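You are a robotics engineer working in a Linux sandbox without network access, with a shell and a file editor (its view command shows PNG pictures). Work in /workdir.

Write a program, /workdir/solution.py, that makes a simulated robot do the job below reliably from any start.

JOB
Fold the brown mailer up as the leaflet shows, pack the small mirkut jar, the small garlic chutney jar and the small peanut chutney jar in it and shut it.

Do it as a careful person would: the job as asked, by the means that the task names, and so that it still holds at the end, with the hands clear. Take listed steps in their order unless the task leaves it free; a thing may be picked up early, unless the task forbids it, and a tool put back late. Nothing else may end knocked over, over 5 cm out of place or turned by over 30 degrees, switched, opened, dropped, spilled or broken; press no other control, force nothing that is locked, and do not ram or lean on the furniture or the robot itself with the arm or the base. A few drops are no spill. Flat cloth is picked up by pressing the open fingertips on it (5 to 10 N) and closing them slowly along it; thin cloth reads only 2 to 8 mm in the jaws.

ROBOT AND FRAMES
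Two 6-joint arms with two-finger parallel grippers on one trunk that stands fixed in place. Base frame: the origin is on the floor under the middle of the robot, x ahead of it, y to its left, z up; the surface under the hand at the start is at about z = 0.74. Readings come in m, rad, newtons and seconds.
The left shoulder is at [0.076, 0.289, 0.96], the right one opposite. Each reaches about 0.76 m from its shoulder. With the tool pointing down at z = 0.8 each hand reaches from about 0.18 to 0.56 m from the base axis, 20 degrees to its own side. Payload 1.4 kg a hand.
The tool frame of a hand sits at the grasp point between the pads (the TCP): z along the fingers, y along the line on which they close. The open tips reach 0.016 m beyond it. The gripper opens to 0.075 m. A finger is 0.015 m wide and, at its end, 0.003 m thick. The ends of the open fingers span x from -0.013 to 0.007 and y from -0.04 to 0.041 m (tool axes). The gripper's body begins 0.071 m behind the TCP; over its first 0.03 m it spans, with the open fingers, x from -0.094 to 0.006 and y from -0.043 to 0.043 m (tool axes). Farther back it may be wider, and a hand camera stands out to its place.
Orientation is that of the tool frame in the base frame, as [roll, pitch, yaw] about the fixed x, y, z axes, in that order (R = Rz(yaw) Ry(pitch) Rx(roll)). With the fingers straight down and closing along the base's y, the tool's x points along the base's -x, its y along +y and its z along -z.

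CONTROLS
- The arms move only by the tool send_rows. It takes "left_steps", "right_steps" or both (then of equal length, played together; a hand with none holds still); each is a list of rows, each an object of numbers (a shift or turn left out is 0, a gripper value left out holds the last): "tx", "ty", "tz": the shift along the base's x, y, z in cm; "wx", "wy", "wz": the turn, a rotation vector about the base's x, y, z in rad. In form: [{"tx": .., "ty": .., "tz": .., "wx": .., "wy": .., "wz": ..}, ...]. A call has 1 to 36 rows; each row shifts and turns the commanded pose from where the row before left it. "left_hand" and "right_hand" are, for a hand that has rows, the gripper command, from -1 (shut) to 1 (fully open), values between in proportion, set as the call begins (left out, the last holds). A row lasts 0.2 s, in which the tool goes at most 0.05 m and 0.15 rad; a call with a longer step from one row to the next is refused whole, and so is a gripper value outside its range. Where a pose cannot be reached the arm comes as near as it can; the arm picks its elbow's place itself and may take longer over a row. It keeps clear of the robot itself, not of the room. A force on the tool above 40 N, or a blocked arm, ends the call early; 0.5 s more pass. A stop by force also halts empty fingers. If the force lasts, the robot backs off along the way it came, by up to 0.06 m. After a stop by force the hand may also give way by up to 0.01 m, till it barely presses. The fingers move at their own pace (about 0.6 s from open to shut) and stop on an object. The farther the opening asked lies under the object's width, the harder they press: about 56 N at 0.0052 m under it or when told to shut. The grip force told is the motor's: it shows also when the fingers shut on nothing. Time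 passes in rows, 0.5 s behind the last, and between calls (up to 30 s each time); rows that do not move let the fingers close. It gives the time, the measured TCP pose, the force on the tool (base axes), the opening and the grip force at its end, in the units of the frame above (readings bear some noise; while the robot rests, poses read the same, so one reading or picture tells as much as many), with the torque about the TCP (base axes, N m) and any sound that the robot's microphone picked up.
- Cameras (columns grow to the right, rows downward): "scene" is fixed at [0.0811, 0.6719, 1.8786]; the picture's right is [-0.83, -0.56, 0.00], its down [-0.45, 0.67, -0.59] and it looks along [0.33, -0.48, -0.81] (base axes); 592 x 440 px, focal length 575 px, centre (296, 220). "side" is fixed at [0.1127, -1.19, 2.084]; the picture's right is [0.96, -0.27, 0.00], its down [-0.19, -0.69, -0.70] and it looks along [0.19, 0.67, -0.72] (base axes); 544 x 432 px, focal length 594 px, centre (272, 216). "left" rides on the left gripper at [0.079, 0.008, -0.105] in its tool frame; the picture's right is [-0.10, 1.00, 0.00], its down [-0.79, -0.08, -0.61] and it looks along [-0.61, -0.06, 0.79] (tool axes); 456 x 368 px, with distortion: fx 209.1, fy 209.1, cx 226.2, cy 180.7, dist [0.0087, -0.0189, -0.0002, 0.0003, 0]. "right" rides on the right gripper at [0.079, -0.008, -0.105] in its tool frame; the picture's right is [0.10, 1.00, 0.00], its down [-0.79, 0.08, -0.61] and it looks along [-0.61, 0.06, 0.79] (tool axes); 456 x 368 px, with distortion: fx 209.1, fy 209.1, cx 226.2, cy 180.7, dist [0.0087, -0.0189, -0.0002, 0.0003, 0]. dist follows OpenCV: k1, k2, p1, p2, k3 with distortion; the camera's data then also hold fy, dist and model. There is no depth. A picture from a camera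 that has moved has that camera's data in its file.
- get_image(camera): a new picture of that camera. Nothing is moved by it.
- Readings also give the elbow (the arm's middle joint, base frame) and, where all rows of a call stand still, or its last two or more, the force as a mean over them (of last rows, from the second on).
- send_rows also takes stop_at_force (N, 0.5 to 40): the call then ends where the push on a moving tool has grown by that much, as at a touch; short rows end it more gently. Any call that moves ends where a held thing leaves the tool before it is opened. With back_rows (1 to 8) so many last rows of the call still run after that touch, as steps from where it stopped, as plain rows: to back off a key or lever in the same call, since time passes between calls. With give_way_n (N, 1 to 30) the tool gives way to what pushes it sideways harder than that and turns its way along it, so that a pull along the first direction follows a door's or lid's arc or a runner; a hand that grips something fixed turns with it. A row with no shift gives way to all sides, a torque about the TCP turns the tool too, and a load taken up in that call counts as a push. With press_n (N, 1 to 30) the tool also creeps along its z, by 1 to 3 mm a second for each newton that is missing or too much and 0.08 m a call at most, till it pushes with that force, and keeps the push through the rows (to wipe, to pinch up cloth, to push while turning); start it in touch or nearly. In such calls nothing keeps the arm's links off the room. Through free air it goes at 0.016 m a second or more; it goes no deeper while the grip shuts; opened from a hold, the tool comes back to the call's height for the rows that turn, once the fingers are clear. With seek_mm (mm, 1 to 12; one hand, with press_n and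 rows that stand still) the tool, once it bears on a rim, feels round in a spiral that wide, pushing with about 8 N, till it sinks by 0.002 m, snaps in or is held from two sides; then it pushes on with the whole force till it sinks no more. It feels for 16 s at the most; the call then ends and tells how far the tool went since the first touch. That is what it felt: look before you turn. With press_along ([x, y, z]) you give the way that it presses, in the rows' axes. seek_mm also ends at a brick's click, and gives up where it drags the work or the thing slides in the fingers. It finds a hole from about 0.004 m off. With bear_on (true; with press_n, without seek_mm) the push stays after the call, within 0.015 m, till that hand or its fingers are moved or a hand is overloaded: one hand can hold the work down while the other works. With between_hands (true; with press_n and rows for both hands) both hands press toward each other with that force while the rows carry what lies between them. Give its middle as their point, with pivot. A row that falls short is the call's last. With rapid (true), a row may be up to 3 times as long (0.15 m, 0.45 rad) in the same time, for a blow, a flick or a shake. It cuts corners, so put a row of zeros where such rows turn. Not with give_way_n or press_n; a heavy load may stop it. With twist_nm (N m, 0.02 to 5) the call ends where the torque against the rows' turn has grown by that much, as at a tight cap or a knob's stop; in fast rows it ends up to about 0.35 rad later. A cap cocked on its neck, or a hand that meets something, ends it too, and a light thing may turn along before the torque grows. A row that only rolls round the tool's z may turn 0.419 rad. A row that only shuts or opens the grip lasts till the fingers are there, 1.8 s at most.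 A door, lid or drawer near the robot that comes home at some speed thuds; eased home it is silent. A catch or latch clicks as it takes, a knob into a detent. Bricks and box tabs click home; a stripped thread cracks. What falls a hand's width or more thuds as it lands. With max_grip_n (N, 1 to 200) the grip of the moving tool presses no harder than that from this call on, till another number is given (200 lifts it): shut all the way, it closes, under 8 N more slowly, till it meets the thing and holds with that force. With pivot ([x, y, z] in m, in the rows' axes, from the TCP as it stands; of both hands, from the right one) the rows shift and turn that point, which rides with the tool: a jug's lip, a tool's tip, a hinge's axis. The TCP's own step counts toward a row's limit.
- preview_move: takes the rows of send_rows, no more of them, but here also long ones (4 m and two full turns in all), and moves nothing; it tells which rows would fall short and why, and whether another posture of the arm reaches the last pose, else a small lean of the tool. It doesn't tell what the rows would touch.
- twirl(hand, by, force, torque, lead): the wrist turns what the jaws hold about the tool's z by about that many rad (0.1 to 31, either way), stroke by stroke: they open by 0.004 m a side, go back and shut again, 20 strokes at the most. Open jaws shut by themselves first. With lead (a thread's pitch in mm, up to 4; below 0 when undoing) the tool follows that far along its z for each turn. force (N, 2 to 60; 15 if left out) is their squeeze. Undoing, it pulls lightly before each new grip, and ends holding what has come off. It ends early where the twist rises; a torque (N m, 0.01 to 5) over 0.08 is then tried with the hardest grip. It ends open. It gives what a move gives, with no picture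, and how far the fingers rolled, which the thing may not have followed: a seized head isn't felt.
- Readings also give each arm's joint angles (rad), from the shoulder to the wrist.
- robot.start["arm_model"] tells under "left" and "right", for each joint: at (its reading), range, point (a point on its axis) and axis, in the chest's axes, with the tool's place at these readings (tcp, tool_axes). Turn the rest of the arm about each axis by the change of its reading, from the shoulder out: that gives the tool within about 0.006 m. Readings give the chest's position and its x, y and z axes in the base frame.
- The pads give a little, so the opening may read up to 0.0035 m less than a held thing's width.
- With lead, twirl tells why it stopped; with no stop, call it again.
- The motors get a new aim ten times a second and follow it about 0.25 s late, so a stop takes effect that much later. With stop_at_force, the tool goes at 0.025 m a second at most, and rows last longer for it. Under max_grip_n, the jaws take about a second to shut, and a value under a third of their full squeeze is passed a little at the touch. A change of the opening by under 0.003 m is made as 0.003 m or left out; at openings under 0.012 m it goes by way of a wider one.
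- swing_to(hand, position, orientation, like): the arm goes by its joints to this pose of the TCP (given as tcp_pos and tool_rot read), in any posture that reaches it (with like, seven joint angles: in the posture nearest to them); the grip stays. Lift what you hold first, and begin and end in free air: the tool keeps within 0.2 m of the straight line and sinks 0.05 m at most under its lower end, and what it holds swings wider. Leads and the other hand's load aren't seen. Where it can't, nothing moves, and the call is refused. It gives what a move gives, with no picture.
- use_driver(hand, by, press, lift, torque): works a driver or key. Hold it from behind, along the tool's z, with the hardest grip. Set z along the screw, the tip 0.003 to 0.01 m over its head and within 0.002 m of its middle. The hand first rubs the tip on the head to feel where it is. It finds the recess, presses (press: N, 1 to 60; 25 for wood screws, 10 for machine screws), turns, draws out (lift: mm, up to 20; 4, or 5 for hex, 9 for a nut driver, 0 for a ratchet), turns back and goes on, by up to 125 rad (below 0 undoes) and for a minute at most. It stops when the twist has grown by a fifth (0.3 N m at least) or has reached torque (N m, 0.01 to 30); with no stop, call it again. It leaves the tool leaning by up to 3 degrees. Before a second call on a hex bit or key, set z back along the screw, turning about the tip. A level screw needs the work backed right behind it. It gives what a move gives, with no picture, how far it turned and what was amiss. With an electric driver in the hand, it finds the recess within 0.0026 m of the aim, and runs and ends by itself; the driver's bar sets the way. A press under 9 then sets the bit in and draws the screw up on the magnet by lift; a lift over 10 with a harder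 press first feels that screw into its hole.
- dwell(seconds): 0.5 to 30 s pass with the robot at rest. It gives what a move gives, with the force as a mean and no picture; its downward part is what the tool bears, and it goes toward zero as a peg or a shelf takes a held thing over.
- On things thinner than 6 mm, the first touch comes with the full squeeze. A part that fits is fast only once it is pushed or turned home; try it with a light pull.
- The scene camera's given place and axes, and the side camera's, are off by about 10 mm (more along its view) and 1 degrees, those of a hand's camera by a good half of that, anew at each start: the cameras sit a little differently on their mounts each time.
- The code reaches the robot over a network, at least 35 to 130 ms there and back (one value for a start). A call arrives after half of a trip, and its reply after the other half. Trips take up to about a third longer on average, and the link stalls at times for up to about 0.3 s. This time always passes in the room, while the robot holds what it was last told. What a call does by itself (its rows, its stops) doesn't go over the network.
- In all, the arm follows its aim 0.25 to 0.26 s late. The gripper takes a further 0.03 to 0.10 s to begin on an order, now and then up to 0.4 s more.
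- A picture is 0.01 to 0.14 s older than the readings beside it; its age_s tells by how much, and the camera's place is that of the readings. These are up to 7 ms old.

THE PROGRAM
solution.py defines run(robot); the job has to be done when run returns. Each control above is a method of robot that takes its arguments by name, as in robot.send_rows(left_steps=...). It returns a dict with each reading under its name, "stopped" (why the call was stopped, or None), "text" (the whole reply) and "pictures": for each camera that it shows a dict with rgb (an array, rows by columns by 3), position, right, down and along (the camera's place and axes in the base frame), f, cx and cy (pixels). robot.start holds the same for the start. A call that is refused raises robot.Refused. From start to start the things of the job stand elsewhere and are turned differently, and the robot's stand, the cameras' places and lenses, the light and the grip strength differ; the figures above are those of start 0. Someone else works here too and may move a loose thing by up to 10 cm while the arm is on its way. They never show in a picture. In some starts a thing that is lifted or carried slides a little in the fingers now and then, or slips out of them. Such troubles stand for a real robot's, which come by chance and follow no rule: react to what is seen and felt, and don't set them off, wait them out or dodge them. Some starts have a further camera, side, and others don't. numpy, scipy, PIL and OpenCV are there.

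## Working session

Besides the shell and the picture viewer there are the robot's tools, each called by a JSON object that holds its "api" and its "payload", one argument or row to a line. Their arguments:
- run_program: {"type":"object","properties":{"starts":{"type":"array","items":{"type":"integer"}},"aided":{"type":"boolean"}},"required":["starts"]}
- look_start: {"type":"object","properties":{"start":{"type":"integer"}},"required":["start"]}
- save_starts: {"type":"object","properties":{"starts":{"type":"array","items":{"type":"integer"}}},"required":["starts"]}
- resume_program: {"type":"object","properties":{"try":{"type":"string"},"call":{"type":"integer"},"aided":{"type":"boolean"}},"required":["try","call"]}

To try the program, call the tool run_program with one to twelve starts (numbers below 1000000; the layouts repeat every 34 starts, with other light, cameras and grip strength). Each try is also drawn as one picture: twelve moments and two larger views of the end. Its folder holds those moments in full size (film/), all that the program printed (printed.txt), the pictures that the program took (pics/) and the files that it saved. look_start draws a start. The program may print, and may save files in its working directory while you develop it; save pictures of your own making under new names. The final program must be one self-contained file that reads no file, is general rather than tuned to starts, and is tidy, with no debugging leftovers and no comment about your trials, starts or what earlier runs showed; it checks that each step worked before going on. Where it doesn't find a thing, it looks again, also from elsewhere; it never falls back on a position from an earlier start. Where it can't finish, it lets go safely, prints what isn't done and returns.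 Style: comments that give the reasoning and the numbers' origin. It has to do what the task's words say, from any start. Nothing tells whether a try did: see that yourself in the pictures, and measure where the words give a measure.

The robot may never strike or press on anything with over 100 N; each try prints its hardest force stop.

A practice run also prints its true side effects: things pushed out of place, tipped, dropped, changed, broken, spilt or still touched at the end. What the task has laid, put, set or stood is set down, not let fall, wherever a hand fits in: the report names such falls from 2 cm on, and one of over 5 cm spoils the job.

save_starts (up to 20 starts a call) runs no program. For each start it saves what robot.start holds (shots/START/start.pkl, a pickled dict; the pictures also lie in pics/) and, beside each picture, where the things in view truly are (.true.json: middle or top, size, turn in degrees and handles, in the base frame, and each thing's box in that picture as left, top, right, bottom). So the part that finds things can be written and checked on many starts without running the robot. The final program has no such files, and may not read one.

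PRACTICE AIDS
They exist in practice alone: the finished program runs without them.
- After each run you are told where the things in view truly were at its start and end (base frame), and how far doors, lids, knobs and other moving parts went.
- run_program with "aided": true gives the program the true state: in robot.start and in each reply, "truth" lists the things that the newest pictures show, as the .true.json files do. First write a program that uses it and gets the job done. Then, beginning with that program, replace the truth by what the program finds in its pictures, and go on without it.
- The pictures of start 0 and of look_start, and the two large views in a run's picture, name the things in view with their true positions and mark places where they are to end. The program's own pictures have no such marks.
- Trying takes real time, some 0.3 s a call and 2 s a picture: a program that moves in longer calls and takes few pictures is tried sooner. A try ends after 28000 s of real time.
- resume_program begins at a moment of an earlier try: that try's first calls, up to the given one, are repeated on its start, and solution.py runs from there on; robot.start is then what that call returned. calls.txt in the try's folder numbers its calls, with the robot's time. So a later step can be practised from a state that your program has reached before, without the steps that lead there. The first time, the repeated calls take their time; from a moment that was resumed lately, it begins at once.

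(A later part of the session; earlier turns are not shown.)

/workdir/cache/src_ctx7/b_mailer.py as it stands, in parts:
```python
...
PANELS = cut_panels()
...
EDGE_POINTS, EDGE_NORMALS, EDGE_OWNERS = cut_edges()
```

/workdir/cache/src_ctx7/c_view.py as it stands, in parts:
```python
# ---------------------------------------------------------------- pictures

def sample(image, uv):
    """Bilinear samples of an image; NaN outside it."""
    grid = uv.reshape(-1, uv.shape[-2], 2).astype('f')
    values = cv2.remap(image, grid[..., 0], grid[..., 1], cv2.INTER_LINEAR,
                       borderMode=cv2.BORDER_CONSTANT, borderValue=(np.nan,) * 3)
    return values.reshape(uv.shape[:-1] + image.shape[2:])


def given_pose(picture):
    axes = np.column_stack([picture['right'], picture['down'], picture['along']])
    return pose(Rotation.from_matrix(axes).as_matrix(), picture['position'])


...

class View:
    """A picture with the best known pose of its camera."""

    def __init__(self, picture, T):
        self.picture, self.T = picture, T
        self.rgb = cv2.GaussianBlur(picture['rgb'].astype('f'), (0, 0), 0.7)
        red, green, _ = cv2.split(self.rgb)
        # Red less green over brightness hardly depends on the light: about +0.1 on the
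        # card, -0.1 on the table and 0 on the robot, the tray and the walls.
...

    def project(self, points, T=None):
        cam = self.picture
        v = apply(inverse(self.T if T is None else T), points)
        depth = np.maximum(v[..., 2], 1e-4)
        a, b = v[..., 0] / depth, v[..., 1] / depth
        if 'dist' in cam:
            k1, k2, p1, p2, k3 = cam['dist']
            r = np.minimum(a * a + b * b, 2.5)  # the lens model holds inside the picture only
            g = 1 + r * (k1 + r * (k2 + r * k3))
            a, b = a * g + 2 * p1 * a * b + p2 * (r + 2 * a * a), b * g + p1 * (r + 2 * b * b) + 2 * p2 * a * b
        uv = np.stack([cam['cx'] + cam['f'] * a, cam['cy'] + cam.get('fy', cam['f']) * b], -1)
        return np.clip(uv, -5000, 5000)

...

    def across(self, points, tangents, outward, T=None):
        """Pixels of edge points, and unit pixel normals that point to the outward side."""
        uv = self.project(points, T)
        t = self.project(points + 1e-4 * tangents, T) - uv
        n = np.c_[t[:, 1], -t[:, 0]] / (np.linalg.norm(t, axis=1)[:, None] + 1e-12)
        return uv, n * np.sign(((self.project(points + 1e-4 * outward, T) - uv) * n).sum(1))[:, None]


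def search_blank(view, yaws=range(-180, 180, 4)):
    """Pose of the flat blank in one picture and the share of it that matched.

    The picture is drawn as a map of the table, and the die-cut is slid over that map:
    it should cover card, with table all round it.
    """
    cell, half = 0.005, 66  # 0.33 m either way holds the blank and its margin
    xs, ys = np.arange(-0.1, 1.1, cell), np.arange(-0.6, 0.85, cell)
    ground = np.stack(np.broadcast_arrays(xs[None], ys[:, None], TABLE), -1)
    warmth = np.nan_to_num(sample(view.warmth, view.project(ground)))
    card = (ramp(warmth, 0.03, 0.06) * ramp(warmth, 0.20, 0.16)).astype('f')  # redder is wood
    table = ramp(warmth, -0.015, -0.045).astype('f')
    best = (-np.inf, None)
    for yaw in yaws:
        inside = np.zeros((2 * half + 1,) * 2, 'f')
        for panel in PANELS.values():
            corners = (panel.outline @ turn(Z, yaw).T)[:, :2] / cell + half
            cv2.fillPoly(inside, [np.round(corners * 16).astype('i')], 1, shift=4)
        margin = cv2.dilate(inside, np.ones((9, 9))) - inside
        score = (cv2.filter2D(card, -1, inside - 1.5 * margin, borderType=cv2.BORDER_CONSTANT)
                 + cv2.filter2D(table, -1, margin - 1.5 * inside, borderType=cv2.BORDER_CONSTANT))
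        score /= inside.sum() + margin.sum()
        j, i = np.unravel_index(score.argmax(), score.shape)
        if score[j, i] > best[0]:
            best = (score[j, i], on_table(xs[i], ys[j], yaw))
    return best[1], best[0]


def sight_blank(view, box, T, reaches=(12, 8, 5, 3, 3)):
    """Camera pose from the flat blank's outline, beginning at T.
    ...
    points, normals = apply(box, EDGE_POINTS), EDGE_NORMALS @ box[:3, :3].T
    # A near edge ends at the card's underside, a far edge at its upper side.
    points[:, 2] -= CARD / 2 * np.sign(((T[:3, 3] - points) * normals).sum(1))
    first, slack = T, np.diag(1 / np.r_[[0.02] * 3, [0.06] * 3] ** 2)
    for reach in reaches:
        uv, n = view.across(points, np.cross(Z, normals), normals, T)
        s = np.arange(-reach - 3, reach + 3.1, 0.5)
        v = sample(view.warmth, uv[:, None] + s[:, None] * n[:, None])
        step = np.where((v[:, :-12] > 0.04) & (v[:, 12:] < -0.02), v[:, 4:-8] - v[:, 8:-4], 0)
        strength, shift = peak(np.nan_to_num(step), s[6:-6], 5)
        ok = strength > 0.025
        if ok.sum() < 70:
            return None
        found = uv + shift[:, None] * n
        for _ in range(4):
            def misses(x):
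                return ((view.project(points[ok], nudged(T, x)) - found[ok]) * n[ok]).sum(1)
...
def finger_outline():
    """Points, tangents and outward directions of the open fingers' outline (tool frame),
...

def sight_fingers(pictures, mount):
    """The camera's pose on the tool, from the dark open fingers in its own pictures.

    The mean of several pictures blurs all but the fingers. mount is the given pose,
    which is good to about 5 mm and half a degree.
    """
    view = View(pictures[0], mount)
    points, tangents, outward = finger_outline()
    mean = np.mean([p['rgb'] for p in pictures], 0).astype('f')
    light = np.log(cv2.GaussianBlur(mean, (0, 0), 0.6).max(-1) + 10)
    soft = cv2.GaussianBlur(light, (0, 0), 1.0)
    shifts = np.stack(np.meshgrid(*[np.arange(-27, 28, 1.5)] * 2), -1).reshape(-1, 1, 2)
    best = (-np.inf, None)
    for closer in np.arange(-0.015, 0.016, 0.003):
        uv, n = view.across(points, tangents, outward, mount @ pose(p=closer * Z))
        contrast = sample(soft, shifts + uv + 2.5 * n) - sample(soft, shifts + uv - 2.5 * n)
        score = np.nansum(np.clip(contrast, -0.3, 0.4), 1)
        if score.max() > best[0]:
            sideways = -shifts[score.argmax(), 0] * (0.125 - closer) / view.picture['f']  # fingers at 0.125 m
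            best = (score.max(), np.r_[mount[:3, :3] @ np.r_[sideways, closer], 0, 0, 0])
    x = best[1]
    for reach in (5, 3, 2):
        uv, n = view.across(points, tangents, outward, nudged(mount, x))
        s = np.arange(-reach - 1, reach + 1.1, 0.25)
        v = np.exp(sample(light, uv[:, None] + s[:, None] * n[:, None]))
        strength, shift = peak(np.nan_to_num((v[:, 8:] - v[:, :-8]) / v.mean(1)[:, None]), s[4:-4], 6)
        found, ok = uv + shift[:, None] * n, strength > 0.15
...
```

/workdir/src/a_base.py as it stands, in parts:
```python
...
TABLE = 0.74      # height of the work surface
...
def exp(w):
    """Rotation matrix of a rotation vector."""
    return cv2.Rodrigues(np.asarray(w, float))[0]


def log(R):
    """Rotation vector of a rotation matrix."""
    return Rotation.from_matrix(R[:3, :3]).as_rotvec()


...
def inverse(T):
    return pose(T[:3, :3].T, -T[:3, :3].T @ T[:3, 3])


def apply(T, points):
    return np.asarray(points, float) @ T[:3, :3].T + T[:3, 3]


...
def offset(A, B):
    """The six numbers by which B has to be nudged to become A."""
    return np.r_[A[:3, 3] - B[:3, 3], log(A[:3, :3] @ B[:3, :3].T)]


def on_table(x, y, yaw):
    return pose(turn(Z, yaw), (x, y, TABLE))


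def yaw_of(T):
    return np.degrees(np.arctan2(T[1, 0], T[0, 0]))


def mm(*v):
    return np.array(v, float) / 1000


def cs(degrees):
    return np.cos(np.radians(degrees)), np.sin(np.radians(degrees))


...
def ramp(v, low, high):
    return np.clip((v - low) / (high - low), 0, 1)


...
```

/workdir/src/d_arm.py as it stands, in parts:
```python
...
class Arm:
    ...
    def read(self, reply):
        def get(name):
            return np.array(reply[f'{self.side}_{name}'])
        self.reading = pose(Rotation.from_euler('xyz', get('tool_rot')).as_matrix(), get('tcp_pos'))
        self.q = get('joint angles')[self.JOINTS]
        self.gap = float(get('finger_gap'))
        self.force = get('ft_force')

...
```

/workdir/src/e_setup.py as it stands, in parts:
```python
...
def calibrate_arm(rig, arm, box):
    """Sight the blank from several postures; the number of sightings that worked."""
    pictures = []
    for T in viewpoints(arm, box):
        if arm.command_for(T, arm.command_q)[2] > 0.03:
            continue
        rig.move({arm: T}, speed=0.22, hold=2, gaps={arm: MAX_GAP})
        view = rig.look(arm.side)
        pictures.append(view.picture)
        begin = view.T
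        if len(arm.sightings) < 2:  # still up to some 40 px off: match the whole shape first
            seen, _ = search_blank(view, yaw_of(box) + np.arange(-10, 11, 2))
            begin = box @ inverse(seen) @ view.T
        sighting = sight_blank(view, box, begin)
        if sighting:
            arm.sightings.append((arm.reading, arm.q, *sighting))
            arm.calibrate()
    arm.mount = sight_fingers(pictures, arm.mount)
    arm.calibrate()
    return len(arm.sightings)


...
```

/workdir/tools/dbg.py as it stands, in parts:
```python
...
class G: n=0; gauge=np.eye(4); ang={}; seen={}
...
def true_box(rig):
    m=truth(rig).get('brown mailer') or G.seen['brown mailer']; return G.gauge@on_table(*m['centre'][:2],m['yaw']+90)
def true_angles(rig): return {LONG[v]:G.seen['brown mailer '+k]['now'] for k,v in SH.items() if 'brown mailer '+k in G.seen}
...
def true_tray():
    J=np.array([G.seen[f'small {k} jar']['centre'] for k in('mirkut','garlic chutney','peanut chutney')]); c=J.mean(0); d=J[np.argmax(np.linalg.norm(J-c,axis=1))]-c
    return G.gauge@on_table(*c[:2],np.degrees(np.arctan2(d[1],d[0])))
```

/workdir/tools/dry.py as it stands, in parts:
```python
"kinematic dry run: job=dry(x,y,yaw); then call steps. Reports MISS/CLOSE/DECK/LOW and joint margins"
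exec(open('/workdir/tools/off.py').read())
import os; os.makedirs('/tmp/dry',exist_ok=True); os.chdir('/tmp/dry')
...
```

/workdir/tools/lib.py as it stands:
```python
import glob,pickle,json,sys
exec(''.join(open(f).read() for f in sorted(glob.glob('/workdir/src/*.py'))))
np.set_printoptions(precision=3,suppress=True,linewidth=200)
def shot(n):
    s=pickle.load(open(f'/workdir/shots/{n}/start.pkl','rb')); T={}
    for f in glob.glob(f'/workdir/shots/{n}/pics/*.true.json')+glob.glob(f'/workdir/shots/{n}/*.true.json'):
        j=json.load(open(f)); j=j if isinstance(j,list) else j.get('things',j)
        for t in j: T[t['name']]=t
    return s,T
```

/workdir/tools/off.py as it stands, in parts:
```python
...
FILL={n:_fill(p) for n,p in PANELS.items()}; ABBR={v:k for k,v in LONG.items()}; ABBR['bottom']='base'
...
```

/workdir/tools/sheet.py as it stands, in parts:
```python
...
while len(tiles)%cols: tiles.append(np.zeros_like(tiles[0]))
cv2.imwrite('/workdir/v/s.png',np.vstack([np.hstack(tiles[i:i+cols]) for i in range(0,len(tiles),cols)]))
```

```bash
cd /workdir; python3 - <<'E'
import re
s=open('src/c_view.py').read()
old=s[s.index("class View:"):s.index("    def project(self")]
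new='''# Hues are log(red / green) and log(blue / green), which a change of light hardly alters.
TABLE_HUE, CARD_HUE, GREY_HUE = (-0.19, -0.17), (0.19, -0.30), (0, 0)


def balanced(rgb):
    """The picture without its camera's colour cast, at the brightness that gives the table a green of 100.

    A cast shifts all hues alike: it is the shift that puts most pixels on the known hues.
    """
    pixels = np.log(rgb[::3, ::3].reshape(-1, 3) + 3)
    pixels = pixels[(pixels.min(1) > np.log(35)) & (pixels.max(1) < np.log(240))]
    hues, step = pixels[:, ::2] - pixels[:, 1:2], 0.01
    counts = np.histogram2d(*hues.T, bins=[np.arange(-0.605, 0.61, step)] * 2)[0]
    counts = cv2.GaussianBlur(counts, (0, 0), 1.5)
    casts = np.arange(-18, 19)
    votes = sum(weight * np.sqrt(counts[np.ix_(casts + 60 + round(r / step), casts + 60 + round(b / step))])
                for (r, b), weight in ((TABLE_HUE, 1), (CARD_HUE, 1), (GREY_HUE, 0.3)))
    cast = casts[list(np.unravel_index(votes.argmax(), votes.shape))] * step
    table = np.linalg.norm(hues - cast - TABLE_HUE, axis=1) < 0.05
    level = np.exp(np.percentile(pixels[table, 1], 65)) if table.any() else 100
    return rgb * (100 / level / np.exp([cast[0], 0, cast[1]])).astype('f')


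class View:
    """A picture with the best known pose of its camera."""

    def __init__(self, picture, T):
        self.picture, self.T = picture, T
        self.rgb = balanced(cv2.GaussianBlur(picture['rgb'].astype('f'), (0, 0), 0.7))
        red, green, _ = cv2.split(self.rgb)
        # Red less green over brightness hardly depends on the light: about +0.07 on the
        # card, -0.06 on the table and 0 on the robot, the tray and the walls.
        self.warmth = (red - green) / (self.rgb.sum(-1) + 15)

'''
s=s.replace(old,new); open('src/c_view.py','w').write(s)
E
cat > /tmp/col2.py <<'E'
exec(open('/workdir/tools/off.py').read())
np.set_printoptions(precision=3,suppress=True,linewidth=200)
rows=[]
IN=np.array([mm(x,y,3) for x in range(-90,230,15) for y in range(-60,61,20)]+[mm(x,y,3) for x in(-30,0,30) for y in(-200,-140,140,200)])
OUT=EDGE_POINTS[::4]+EDGE_NORMALS[::4]*.04
OUT=OUT[[min(np.linalg.norm(p-F,axis=1).min() for F in FILL.values())>.03 for p in OUT]]
tiles=[]
for n in range(34):
    s,T=shot(n); m=T['brown mailer']; b=on_table(*m['centre'][:2],m['yaw']+90)
    for c,p in s['pictures'].items():
        v=View(p,given_pose(p))
        a=sample(v.warmth,v.project(apply(b,IN))); t=sample(v.warmth,v.project(apply(b,OUT)))
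        a=a[~np.isnan(a)]; t=t[~np.isnan(t)]
        if len(a)>60 and len(t)>20: rows.append((n,c,np.percentile(a,70),np.percentile(t,30)))
    if n in(13,32,15,31,10,21,18,28):
        xs,ys=np.arange(1.05,0,-.003),np.arange(.75,-.7,-.003)
        g=np.stack(np.broadcast_arrays(xs[:,None],ys[None],TABLE),-1); ims=[]
        for c in('side','scene'):
            p=s['pictures'][c]; v=View(p,given_pose(p)); ims.append(sample(v.rgb,v.project(g)))
        im=np.nan_to_num(np.where(np.isnan(ims[0]),ims[1],ims[0])*1.3).clip(0,255).astype('u1')[:,:,::-1].copy(); cv2.putText(im,str(n),(5,20),0,.7,(0,255,255),2); tiles.append(im)
for c in('scene','side','left','right'):
    A=np.array([r[2:] for r in rows if r[1]==c]); print(c,len(A),np.percentile(A,[0,10,50,90,100],axis=0).T.round(3).tolist())
cv2.imwrite('/workdir/v/s.png',np.vstack([np.hstack(tiles[:4]),np.hstack(tiles[4:])]))
E
python3 /tmp/col2.py
```

```text
scene 34 [[0.066, 0.068, 0.072, 0.074, 0.076], [-0.07, -0.068, -0.065, -0.062, -0.06]]
side 34 [[-0.011, 0.068, 0.073, 0.075, 0.079], [-0.131, -0.07, -0.067, -0.06, -0.058]]
left 34 [[0.068, 0.069, 0.072, 0.075, 0.077], [-0.07, -0.069, -0.067, -0.063, -0.057]]
right 13 [[0.067, 0.069, 0.071, 0.077, 0.124], [-0.069, -0.068, -0.064, -0.006, 0.068]]
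```

View /workdir/v/s.png

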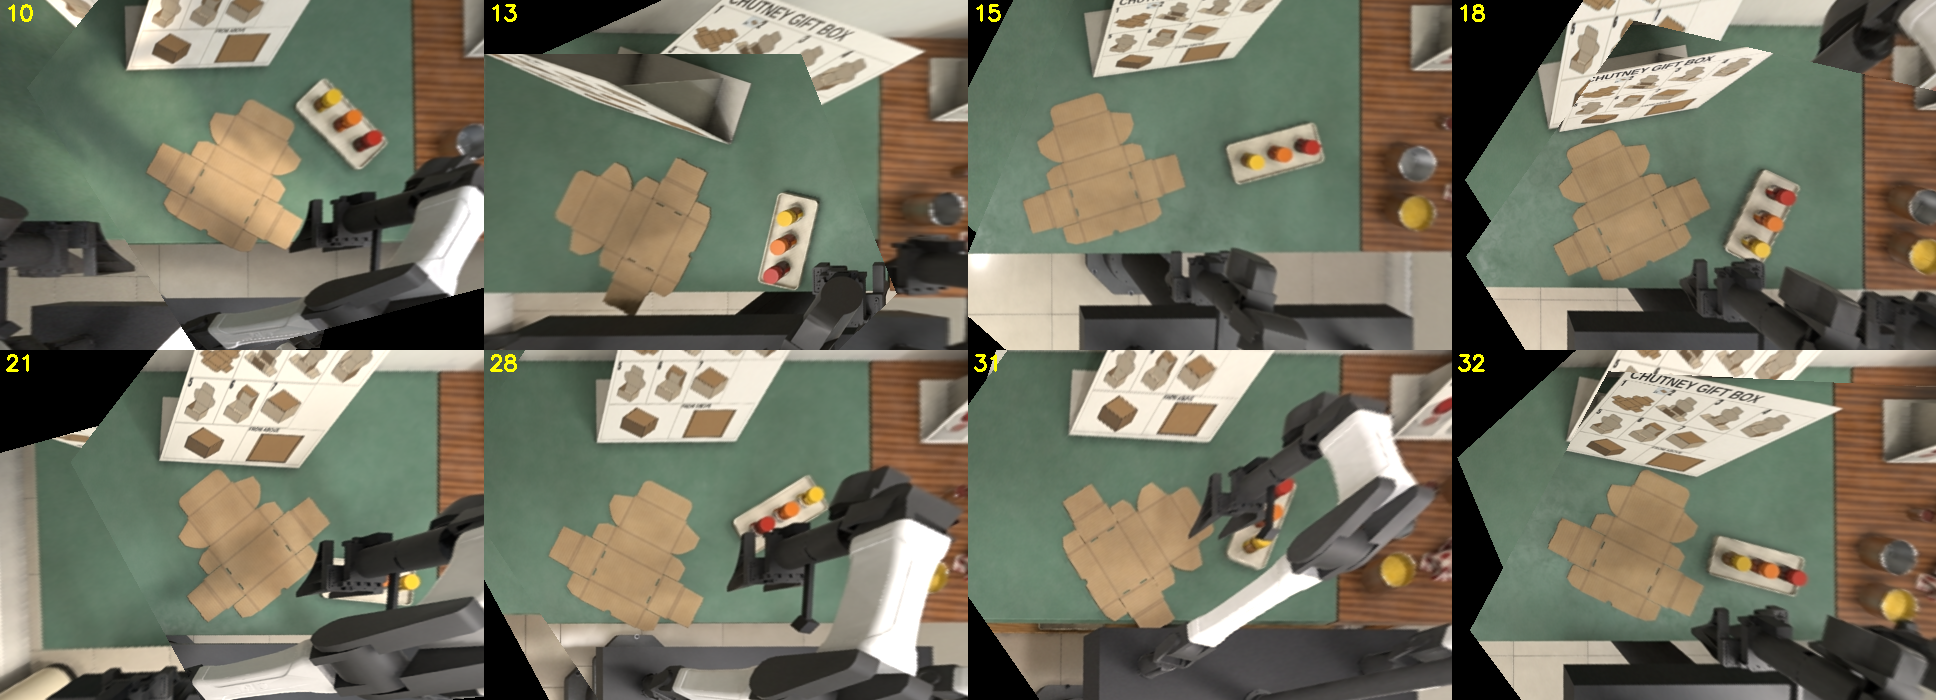

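```bash
cd /workdir; cat > /tmp/col3.py <<'E'
exec(open('/workdir/tools/off.py').read())
np.set_printoptions(precision=2,suppress=True,linewidth=200)
S={}; tiles=[]
for n in range(34):
    s,T=shot(n)
    for c,p in s['pictures'].items():
        v=View(p,given_pose(p))
        for k in('mirkut','garlic chutney','peanut chutney'):
            t=T[f'small {k} jar']; uv=v.project(np.array([t['centre']])+[0,0,.022])[0]
            if not(25<uv[0]<v.rgb.shape[1]-25 and 25<uv[1]<v.rgb.shape[0]-25): continue
            d=np.linalg.norm(np.array(t['centre'])-p['position'])
            if c in('left','right') and k=='garlic chutney': tiles.append((d,n,c,uv,v))
        if c in('scene','side'):
            J=np.array([T[f'small {k} jar']['centre'] for k in('mirkut','garlic chutney','peanut chutney')]); uv=v.project(J.mean(0)[None])[0].astype(int)
            P=v.rgb[max(0,uv[1]-45):uv[1]+45,max(0,uv[0]-55):uv[0]+55].reshape(-1,3); L=np.log(P+3); S.setdefault('all',[]).append(np.c_[L[:,0]-L[:,1],L[:,2]-L[:,1],P.max(1)])
A=np.vstack(S['all']); H=np.histogram2d(A[:,1],A[:,0],bins=[np.arange(-2.2,.3,.01),np.arange(-.4,2,.01)])[0]
im=cv2.applyColorMap((np.log1p(H)*40).clip(0,255).astype('u1'),cv2.COLORMAP_JET); im=cv2.resize(im,(480,500),interpolation=0)
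for r in np.arange(0,2,.5): cv2.line(im,(int((r+.4)*200),0),(int((r+.4)*200),500),(255,255,255))
for b in np.arange(-2,.1,.5): cv2.line(im,(0,int((b+2.2)*200)),(480,int((b+2.2)*200)),(255,255,255))
tiles.sort(key=lambda t:t[0]); out=[im]
for d,n,c,uv,v in tiles[:2]:
    k=500/(209*.3/d); out.append(cv2.warpAffine(v.picture['rgb'][:,:,::-1].copy(),np.array([[-k,0,250+k*uv[0]],[0,-k,250+k*uv[1]]]),(500,500),flags=cv2.INTER_CUBIC)); print(n,c,d)
cv2.imwrite('/workdir/v/s.png',np.hstack(out))
w=A[(A[:,2]>140)&(abs(A[:,0])<.1)]; print(np.percentile(w,[10,50,90],axis=0))
E
python3 /tmp/col3.py
```

```text
21 right 0.2962134028027766
14 right 0.3235633013801164
[[  0.02  -0.14 147.47]
 [  0.06  -0.12 168.29]
 [  0.08  -0.02 205.6 ]]
```

View /workdir/v/s.png

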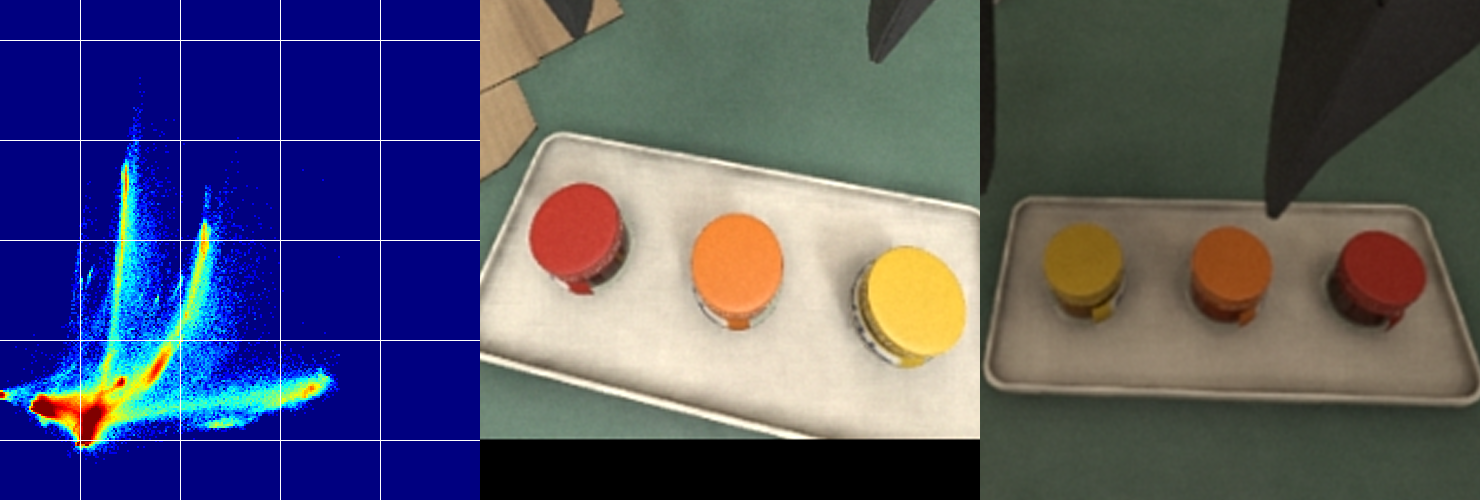

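```bash
cd /workdir; cp -r src cache/src_ctx8; python3 - <<'E'
s=open('src/c_view.py').read()
old=s[s.index("class View:"):s.index("    def across(self")]
new='''class View:
    """A picture, freed of cast and distortion, with the best known pose of its camera."""

    def __init__(self, picture, T):
        self.T = T
        self.K = np.array([[picture['f'], 0, picture['cx']], [0, picture.get('fy', picture['f']), picture['cy']], [0, 0, 1]])
        rgb = cv2.GaussianBlur(picture['rgb'].astype('f'), (0, 0), 0.6)
        if 'dist' in picture:
            maps = cv2.initUndistortRectifyMap(self.K, np.array(picture['dist'], float), None, self.K,
                                               rgb.shape[1::-1], cv2.CV_32FC1)
            rgb = cv2.remap(rgb, *maps, cv2.INTER_LINEAR, borderMode=cv2.BORDER_REPLICATE)
        self.rgb = balanced(rgb)
        red, green, _ = cv2.split(self.rgb)
        # Red less green over brightness hardly depends on the light: about +0.07 on the
        # card, -0.065 on the table, +0.02 on the tray and 0 on the robot.
        self.warmth = (red - green) / (self.rgb.sum(-1) + 15)

    def lid(self, colour):
        """1 where a pixel has the hue of this jar's lid, 0 elsewhere."""
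        red, green, blue = cv2.split(np.log(self.rgb + 3))
        # Glare moves a hue straight toward grey. Wood, the strongest other hue, lies 0.55 from grey.
        direction = np.degrees(np.arctan2(green - blue, red - green))
        return (ramp(np.abs(direction - colour), 13, 8) * ramp(np.hypot(green - blue, red - green), 0.6, 0.8)).astype('f')

    def project(self, points, T=None):
        v = apply(inverse(self.T if T is None else T), points) @ self.K.T
        return np.clip(v[..., :2] / np.maximum(v[..., 2:], 1e-4), -5000, 5000)

    def draw(self, polygons, canvas=None, value=1):
        """The picture of these flat polygons: `value` inside them, 0 elsewhere."""
        canvas = np.zeros(self.warmth.shape, 'u1') if canvas is None else canvas
        P = self.K @ inverse(self.T)[:3]
        for polygon in polygons:
            v = apply(P, polygon)
            depth = v[:, 2] - 0.02
            if depth.min() < 0:  # cut off what lies behind the camera
                later = np.roll(depth, -1)
                cuts = v + (np.roll(v, -1, 0) - v) * (depth / (depth - later + 1e-12))[:, None]
                v = np.stack([v, cuts], 1)[np.c_[depth > 0, depth * later < 0]]
            if len(v):
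                cv2.fillPoly(canvas, [(16 * v[:, :2] / v[:, 2:] + 0.5).astype('i')], value, shift=4)
        return canvas

    def chart(self, image, height=0):
        """An image of this camera as a map of the level `height` over the table; 0 where unseen."""
        return np.nan_to_num(sample(image, self.project(GROUND + height * Z)))

'''
s=s.replace(old,new)
s=s.replace('''def sample(image, uv):''','''CELL = 0.005  # maps of the table have x along their rows
GROUND = np.stack(np.broadcast_arrays(np.arange(0, 1.1, CELL)[None], np.arange(-0.7, 0.85, CELL)[:, None], TABLE), -1)


def cells(points):
    return (np.asarray(points)[..., :2] - GROUND[0, 0, :2]) / CELL


def sample(image, uv):''')
old=s[s.index("    cell, half = 0.005, 66"):s.index("    best = (-np.inf, None)\n    for yaw in yaws")]
s=s.replace(old,'''    half = 66  # 0.33 m either way holds the blank and its margin
    warmth = view.chart(view.warmth)
    card = (ramp(warmth, 0.03, 0.055) * ramp(warmth, 0.14, 0.11)).astype('f')  # redder is wood
    table = ramp(warmth, -0.015, -0.045).astype('f')
''')
s=s.replace("[:, :2] / cell + half","[:, :2] / CELL + half").replace("on_table(xs[i], ys[j], yaw)","on_table(*GROUND[j, i, :2], yaw)")
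s=s.replace("(v[:, :-12] > 0.04) & (v[:, 12:] < -0.02)","(v[:, :-12] > 0.035) & (v[:, 12:] < -0.025)")
s=s.replace('''def sight_fingers(pictures, mount):''','''def sight_fingers(views, mount):''')
s=s.replace('''    view = View(pictures[0], mount)
    points, tangents, outward = finger_outline()
    mean = np.mean([p['rgb'] for p in pictures], 0).astype('f')
    light = np.log(cv2.GaussianBlur(mean, (0, 0), 0.6).max(-1) + 10)
''','''    view = views[0]
    points, tangents, outward = finger_outline()
    light = np.log(np.mean([v.rgb for v in views], 0).max(-1) + 10)
''').replace("view.picture['f']","view.K[0, 0]")
s+='''
def climb(score, x, steps, rounds=5):
    """The nearest peak of score(x) and its height, by steps along the axes that halve each round."""
    x, best = np.array(x, float), score(x)
    for size in 0.5 ** np.arange(rounds):
        for _ in range(8):
            begin = x
            for step in [*np.diag(steps) * size, *np.diag(steps) * -size, None]:
                step = x - begin if step is None else step  # last, go on along the ridge just found
                while step.any() and (value := score(x + step)) > best:
                    x, best = x + step, value
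            if x is begin:
                break
    return x, best


def cover(views, masks, polygons):
    """The sum of the masks over the pixels that these polygons cover."""
    return sum(cv2.sumElems(cv2.copyTo(mask, view.draw(polygons)))[0] for view, mask in zip(views, masks))


# ---------------------------------------------------------------- jars and tray

# The jars in the order of the task, each with the direction of its lid's hue from grey:
# red, orange and yellow, like their labels.
JARS = {'mirkut': 13, 'garlic chutney': 58, 'peanut chutney': 80}
JAR_RADIUS, JAR_HEIGHT, TRAY_FLOOR = 0.0235, 0.044, 0.004
RING = np.array([(*cs(angle), 0) for angle in range(0, 360, 20)])
TRAY_RIM = np.array([mm(sx * 123, sy * 48, 14) + mm(*cs(angle + start), 0) * 12
                     for sx, sy, start in ((1, 1, 0), (-1, 1, 90), (-1, -1, 180), (1, -1, 270))
                     for angle in (0, 30, 60, 90)])


def search_jar(views, name):
    """Middle of a standing jar's lid, or None: a disc of its colour that all views put in
    one place at the lid's height, with tray or table round it."""
    def mean(image, radius):
        n = int(radius / CELL)
        disc = cv2.getStructuringElement(cv2.MORPH_ELLIPSE, (2 * n + 1,) * 2).astype('f')
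        return cv2.filter2D(image, -1, disc / disc.sum())
    scores = []
    for view in views:
        lid = view.chart(view.lid(JARS[name]), TRAY_FLOOR + JAR_HEIGHT)
        green = view.chart(ramp(view.warmth, -0.02, -0.04).astype('f'))
        scores.append((mean(lid, 0.02) - 1.2 * mean(lid, 0.045)) * ramp(mean(green, 0.1), 0.05, 0.2))
    score = np.clip(scores, 0, None).sum(0)
    j, i = np.unravel_index(score.argmax(), score.shape)
    return GROUND[j, i] + (TRAY_FLOOR + JAR_HEIGHT) * Z if score[j, i] > 0.3 else None


def fit_tray(views, tray):
    """The tray's pose from its outline against the table, beginning at `tray`."""
    # The dark fingers and the jars hide the outline: they count for neither side.
    masks = [(np.clip((v.warmth + 0.022) / 0.03, -1, 1) * (v.warmth < 0.05) * ramp(v.rgb.max(-1), 45, 60)).astype('f')
             for v in views]
    x, _ = climb(lambda x: cover(views, masks, [apply(on_table(*x), TRAY_RIM * [1, 1, k]) for k in (0, 0.5, 1)]),
                 [*tray[:2, 3], yaw_of(tray)], [0.016, 0.016, 8])
    return on_table(*x)


def find_tray(views):
    """The tray's pose, or None. The jars stand in a row along it."""
    lids = np.array([lid for name in JARS if (lid := search_jar(views, name)) is not None])
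    if len(lids) < 2:
        return None
    along = np.linalg.svd(lids - lids.mean(0))[2][0]
    return fit_tray(views, on_table(*lids.mean(0)[:2], np.degrees(np.arctan2(along[1], along[0]))))

'''
open('src/c_view.py','w').write(s)
s=open('src/e_setup.py').read()
s=s.replace("pictures.append(view.picture)","pictures.append(view)")
open('src/e_setup.py','w').write(s)
E
cat > /tmp/t1.py <<'E'
exec(open('/workdir/tools/off.py').read())
import time
out={}
for n in range(34):
    s,T=shot(n); m=T['brown mailer']; b=on_table(*m['centre'][:2],m['yaw']+90); G.seen=T; tt=true_tray()
    o=f'{n:2d} '; V=[]
    for c in('scene','side','left'):
        p=s['pictures'][c]; v=View(p,given_pose(p)); f,sh=search_blank(v); e=offset(f,b)
        o+=f"{c[:2]} {sh:.2f} {np.linalg.norm(e[:2])*1e3:.0f},{np.degrees(e[5]):.0f} "
        if c!='left' and np.linalg.norm(e[:2])<.08:
            g=sight_blank(v,b,b@inverse(f)@v.T)
            if g: v.T=g[0]; V.append(v)
    t0=time.time(); o+=' jars '
    for k in JARS:
        j=search_jar(V,k); o+=('-' if j is None else f"{np.linalg.norm((j-T[f'small {k} jar']['centre'])[:2])*1e3:.0f}")+' '
    t=find_tray(V)
    if t is not None: e=offset(t,tt); o+=f" tray {np.linalg.norm(e[:2])*1e3:.0f},{(np.degrees(e[5])+90)%180-90:.0f} {time.time()-t0:.1f}s"
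    green=[v.chart(ramp(v.warmth,-.025,-.04).astype('f')) for v in V]; out[n]=(green,b,tt,[v.chart(v.rgb) for v in V])
    print(o,len(V))
pickle.dump(out,open('/workdir/cache/maps.pkl','wb'))
E
python3 /tmp/t1.py
```

```text
 0 sc 0.84 48,-2 si 0.66 12,-2 le 0.76 25,2  jars 1 9 6  tray 4,-1 0.3s 2
 1 sc 0.92 17,0 si 0.92 24,0 le 0.68 14,0  jars 3 2 6  tray 5,0 0.3s 2
 2 sc 0.92 7,-1 si 0.83 32,-1 le 0.70 8,-1  jars 6 13 4  tray 2,-0 0.3s 2
 3 sc 0.88 22,1 si 0.88 13,1 le 0.77 18,-3  jars 5 9 3  tray 5,1 0.3s 2
 4 sc 0.87 41,2 si 0.88 20,2 le 0.60 15,-2  jars 5 8 6  tray 2,-0 0.3s 2
 5 sc 0.90 13,2 si 0.88 20,-2 le 0.81 12,2  jars 6 13 2  tray 3,2 0.3s 2
 6 sc 0.87 6,0 si 0.80 25,0 le 0.75 12,0  jars 9 10 10  tray 2,-2 0.3s 2
 7 sc 0.89 9,-2 si 0.88 12,-2 le 0.70 17,2  jars 17 11 11  tray 3,-1 0.3s 2
 8 sc 0.82 23,-1 si 0.89 17,-1 le 0.67 2,-1  jars 6 7 2  tray 4,2 0.3s 2
 9 sc 0.78 4,1 si 0.87 11,1 le 0.80 7,1  jars 6 9 7  tray 5,-1 0.3s 2
10 sc 0.85 10,2 si 0.88 23,2 le 0.63 26,2  jars 4 4 4  tray 1,0 0.3s 2
11 sc 0.86 25,1 si 0.90 22,1 le 0.63 9,9  jars 6 11 7  tray 4,1 0.3s 2
12 sc 0.88 21,-1 si 0.88 5,-1 le 0.83 16,3  jars 9 15 10  tray 9,-1 0.3s 2
13 sc 0.84 25,0 si 0.87 17,0 le 0.76 20,-8  jars 4 12 2  tray 3,1 0.3s 2
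14 sc 0.86 30,-2 si 0.68 8,-2 le 0.72 33,2  jars 2 6 9  tray 2,1 0.3s 2
15 sc 0.86 14,-1 si 0.93 6,-1 le 0.65 4,-1  jars 10 11 11  tray 4,0 0.3s 2
16 sc 0.88 20,0 si 0.68 18,0 le 0.86 35,0  jars 3 5 5  tray 12,1 0.3s 2
17 sc 0.88 17,-1 si 0.89 13,-1 le 0.72 20,-5  jars 8 4 6  tray 2,-1 0.3s 2
18 sc 0.88 17,2 si 0.89 9,-2 le 0.73 11,-2  jars 13 7 6  tray 1,0 0.3s 2
19 sc 0.90 27,-1 si 0.90 9,-1 le 0.83 5,3  jars 11 14 17  tray 3,0 0.3s 2
20 sc 0.89 10,0 si 0.26 810,-48 le 0.79 16,0  jars 13 13 19  tray 7,-0 0.2s 1
21 sc 0.93 19,1 si 0.89 12,1 le 0.68 19,1  jars 10 8 5  tray 2,-1 0.3s 2
22 sc 0.91 19,0 si 0.80 23,0 le 0.68 14,0  jars 26 11 10  tray 8,-1 0.3s 2
23 sc 0.90 1,1 si 0.85 49,1 le 0.72 11,5  jars 3 6 5  tray 2,-0 0.3s 2
24 sc 0.88 35,0 si 0.93 10,0 le 0.74 7,-4  jars 5 12 9  tray 3,-0 0.3s 2
25 sc 0.91 26,1 si 0.71 27,1 le 0.71 57,1  jars 2 13 13  tray 2,-0 0.4s 2
26 sc 0.88 17,2 si 0.90 6,-2 le 0.68 8,-6  jars 2 1 2  tray 2,0 0.3s 2
27 sc 0.85 44,1 si 0.88 4,1 le 0.60 1,5  jars 1 5 8  tray 1,0 0.3s 2
28 sc 0.89 41,-1 si 0.86 3,-1 le 0.76 9,-1  jars 4 14 14  tray 6,0 0.3s 2
29 sc 0.89 30,-2 si 0.87 19,2 le 0.73 13,2  jars 3 6 2  tray 1,-1 0.3s 2
30 sc 0.93 17,-1 si 0.88 8,-1 le 0.76 12,-1  jars 8 13 9  tray 5,0 0.3s 2
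31 sc 0.70 22,1 si 0.84 18,-3 le 0.71 9,1  jars - 12 20  tray 72,-12 0.3s 2
32 sc 0.90 13,1 si 0.88 17,1 le 0.80 9,-3  jars 11 9 11  tray 6,0 0.3s 2
33 sc 0.76 39,1 si 0.76 14,1 le 0.79 26,1  jars 10 12 16  tray 16,-0 0.4s 2
```

```bash
cd /workdir; cat > /tmp/t2.py <<'E'
exec(open('/workdir/tools/off.py').read())
M=pickle.load(open('/workdir/cache/maps.pkl','rb')); tiles=[]
def paint(m,polys,v=1):
    for p in polys: cv2.fillPoly(m,[(cells(p)*16+.5).astype('i')],v,shift=4)
    return m
for n,(green,b,tt,rgb) in M.items():
    g=(np.max(green,0)>.5).astype('u1'); g=cv2.morphologyEx(g,cv2.MORPH_OPEN,np.ones((3,3)))
    edge=GROUND[0,np.argmax(g.sum(0)>25),0]
    f=paint(g.copy(),[apply(b,p.outline) for p in PANELS.values()]+[apply(tt,TRAY_RIM*1.15)]); f=cv2.morphologyEx(f,cv2.MORPH_CLOSE,np.ones((5,5)))
    f[:,:int(.55/CELL)]=1
    room=cv2.distanceTransform(f,cv2.DIST_L2,5)*CELL; o=f'{n:2d} edge {edge:.3f} x0 {b[0,3]:.2f} '
    for y,yaw in((.10,2),(.13,2),(.13,10),(.16,2),(.2,2)):
        ok=[x for x in np.arange(.3,.5,.005) if sample(room,cells(apply(on_table(x,y,yaw),EDGE_POINTS[np.isin(EDGE_OWNERS,['tuck'])]))).min()>.003]
        k=0
        while k+1<len(ok) and ok[k+1]-ok[k]<.006: k+=1
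        o+=f' {ok[k]:.3f}' if ok else ' -'
    print(o)
    im=(np.max(rgb,0)*1.2).clip(0,255).astype('u1')[:,:,::-1]*(.5+.5*f[...,None]); im=im.astype('u1')
    for p in PANELS.values(): cv2.polylines(im,[(cells(apply(on_table(.41,.13,2),p.outline))*16).astype('i')],True,(255,0,0),1,shift=4)
    im=np.ascontiguousarray(im[10:260,25:195].transpose(1,0,2)[::-1,::-1]); cv2.putText(im,str(n),(3,15),0,.5,(0,255,255)); tiles.append(im)
tiles+=[tiles[0]*0]
cv2.imwrite('/workdir/v/s.png',np.vstack([np.hstack(tiles[i:i+7]) for i in range(0,35,7)]))
E
python3 /tmp/t2.py
```

```text
 0 edge 0.235 x0 0.38  0.465 0.455 0.460 0.450 0.445
 1 edge 0.290 x0 0.43  0.495 0.495 0.495 0.495 0.495
 2 edge 0.290 x0 0.47  0.495 0.495 0.495 0.495 0.495
 3 edge 0.240 x0 0.39  0.475 0.475 0.470 0.475 0.475
 4 edge 0.285 x0 0.49  0.460 0.465 0.465 0.470 0.475
 5 edge 0.235 x0 0.39  0.495 0.495 0.495 0.495 0.495
 6 edge 0.285 x0 0.41  0.495 0.495 0.495 0.495 0.495
 7 edge 0.280 x0 0.47  0.460 0.460 0.460 0.465 0.470
 8 edge 0.290 x0 0.46  0.495 0.495 0.495 0.495 0.495
 9 edge 0.230 x0 0.37  0.445 0.445 0.450 0.450 0.455
10 edge 0.335 x0 0.47  0.495 0.495 0.495 0.495 0.495
11 edge 0.285 x0 0.49  0.490 0.490 0.495 0.495 0.495
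12 edge 0.240 x0 0.41  0.485 0.485 0.480 0.480 0.480
13 edge 0.185 x0 0.35  0.340 0.350 0.355 0.355 0.370
14 edge 0.230 x0 0.38  0.390 0.400 0.415 0.415 0.430
15 edge 0.280 x0 0.46  0.495 0.495 0.495 0.495 0.495
16 edge 0.185 x0 0.36  0.385 0.390 0.395 0.395 0.405
17 edge 0.335 x0 0.47  0.495 0.495 0.495 0.495 0.495
18 edge 0.185 x0 0.37  0.410 0.405 0.410 0.400 0.395
19 edge 0.235 x0 0.38  0.460 0.465 0.470 0.475 0.480
20 edge 0.240 x0 0.37  0.420 0.425 0.435 0.435 0.450
21 edge 0.190 x0 0.41  0.395 0.400 0.395 0.400 0.405
22 edge 0.280 x0 0.42  0.485 0.485 0.485 0.490 0.490
23 edge 0.285 x0 0.41  0.470 0.460 0.465 0.460 0.460
24 edge 0.225 x0 0.41  0.460 0.450 0.455 0.445 0.430
25 edge 0.285 x0 0.43  0.495 0.495 0.495 0.495 0.495
26 edge 0.240 x0 0.41  0.445 0.440 0.445 0.435 0.435
27 edge 0.335 x0 0.48  0.495 0.495 0.495 0.495 0.495
28 edge 0.235 x0 0.37  0.485 0.485 0.475 0.480 0.480
29 edge 0.285 x0 0.46  0.495 0.495 0.495 0.495 0.495
30 edge 0.220 x0 0.41  0.460 0.455 0.455 0.450 0.445
31 edge 0.225 x0 0.41  0.465 0.465 0.460 0.465 0.470
32 edge 0.185 x0 0.41  0.390 0.395 0.395 0.400 0.400
33 edge 0.225 x0 0.42  0.470 0.465 0.470 0.455 0.450
```

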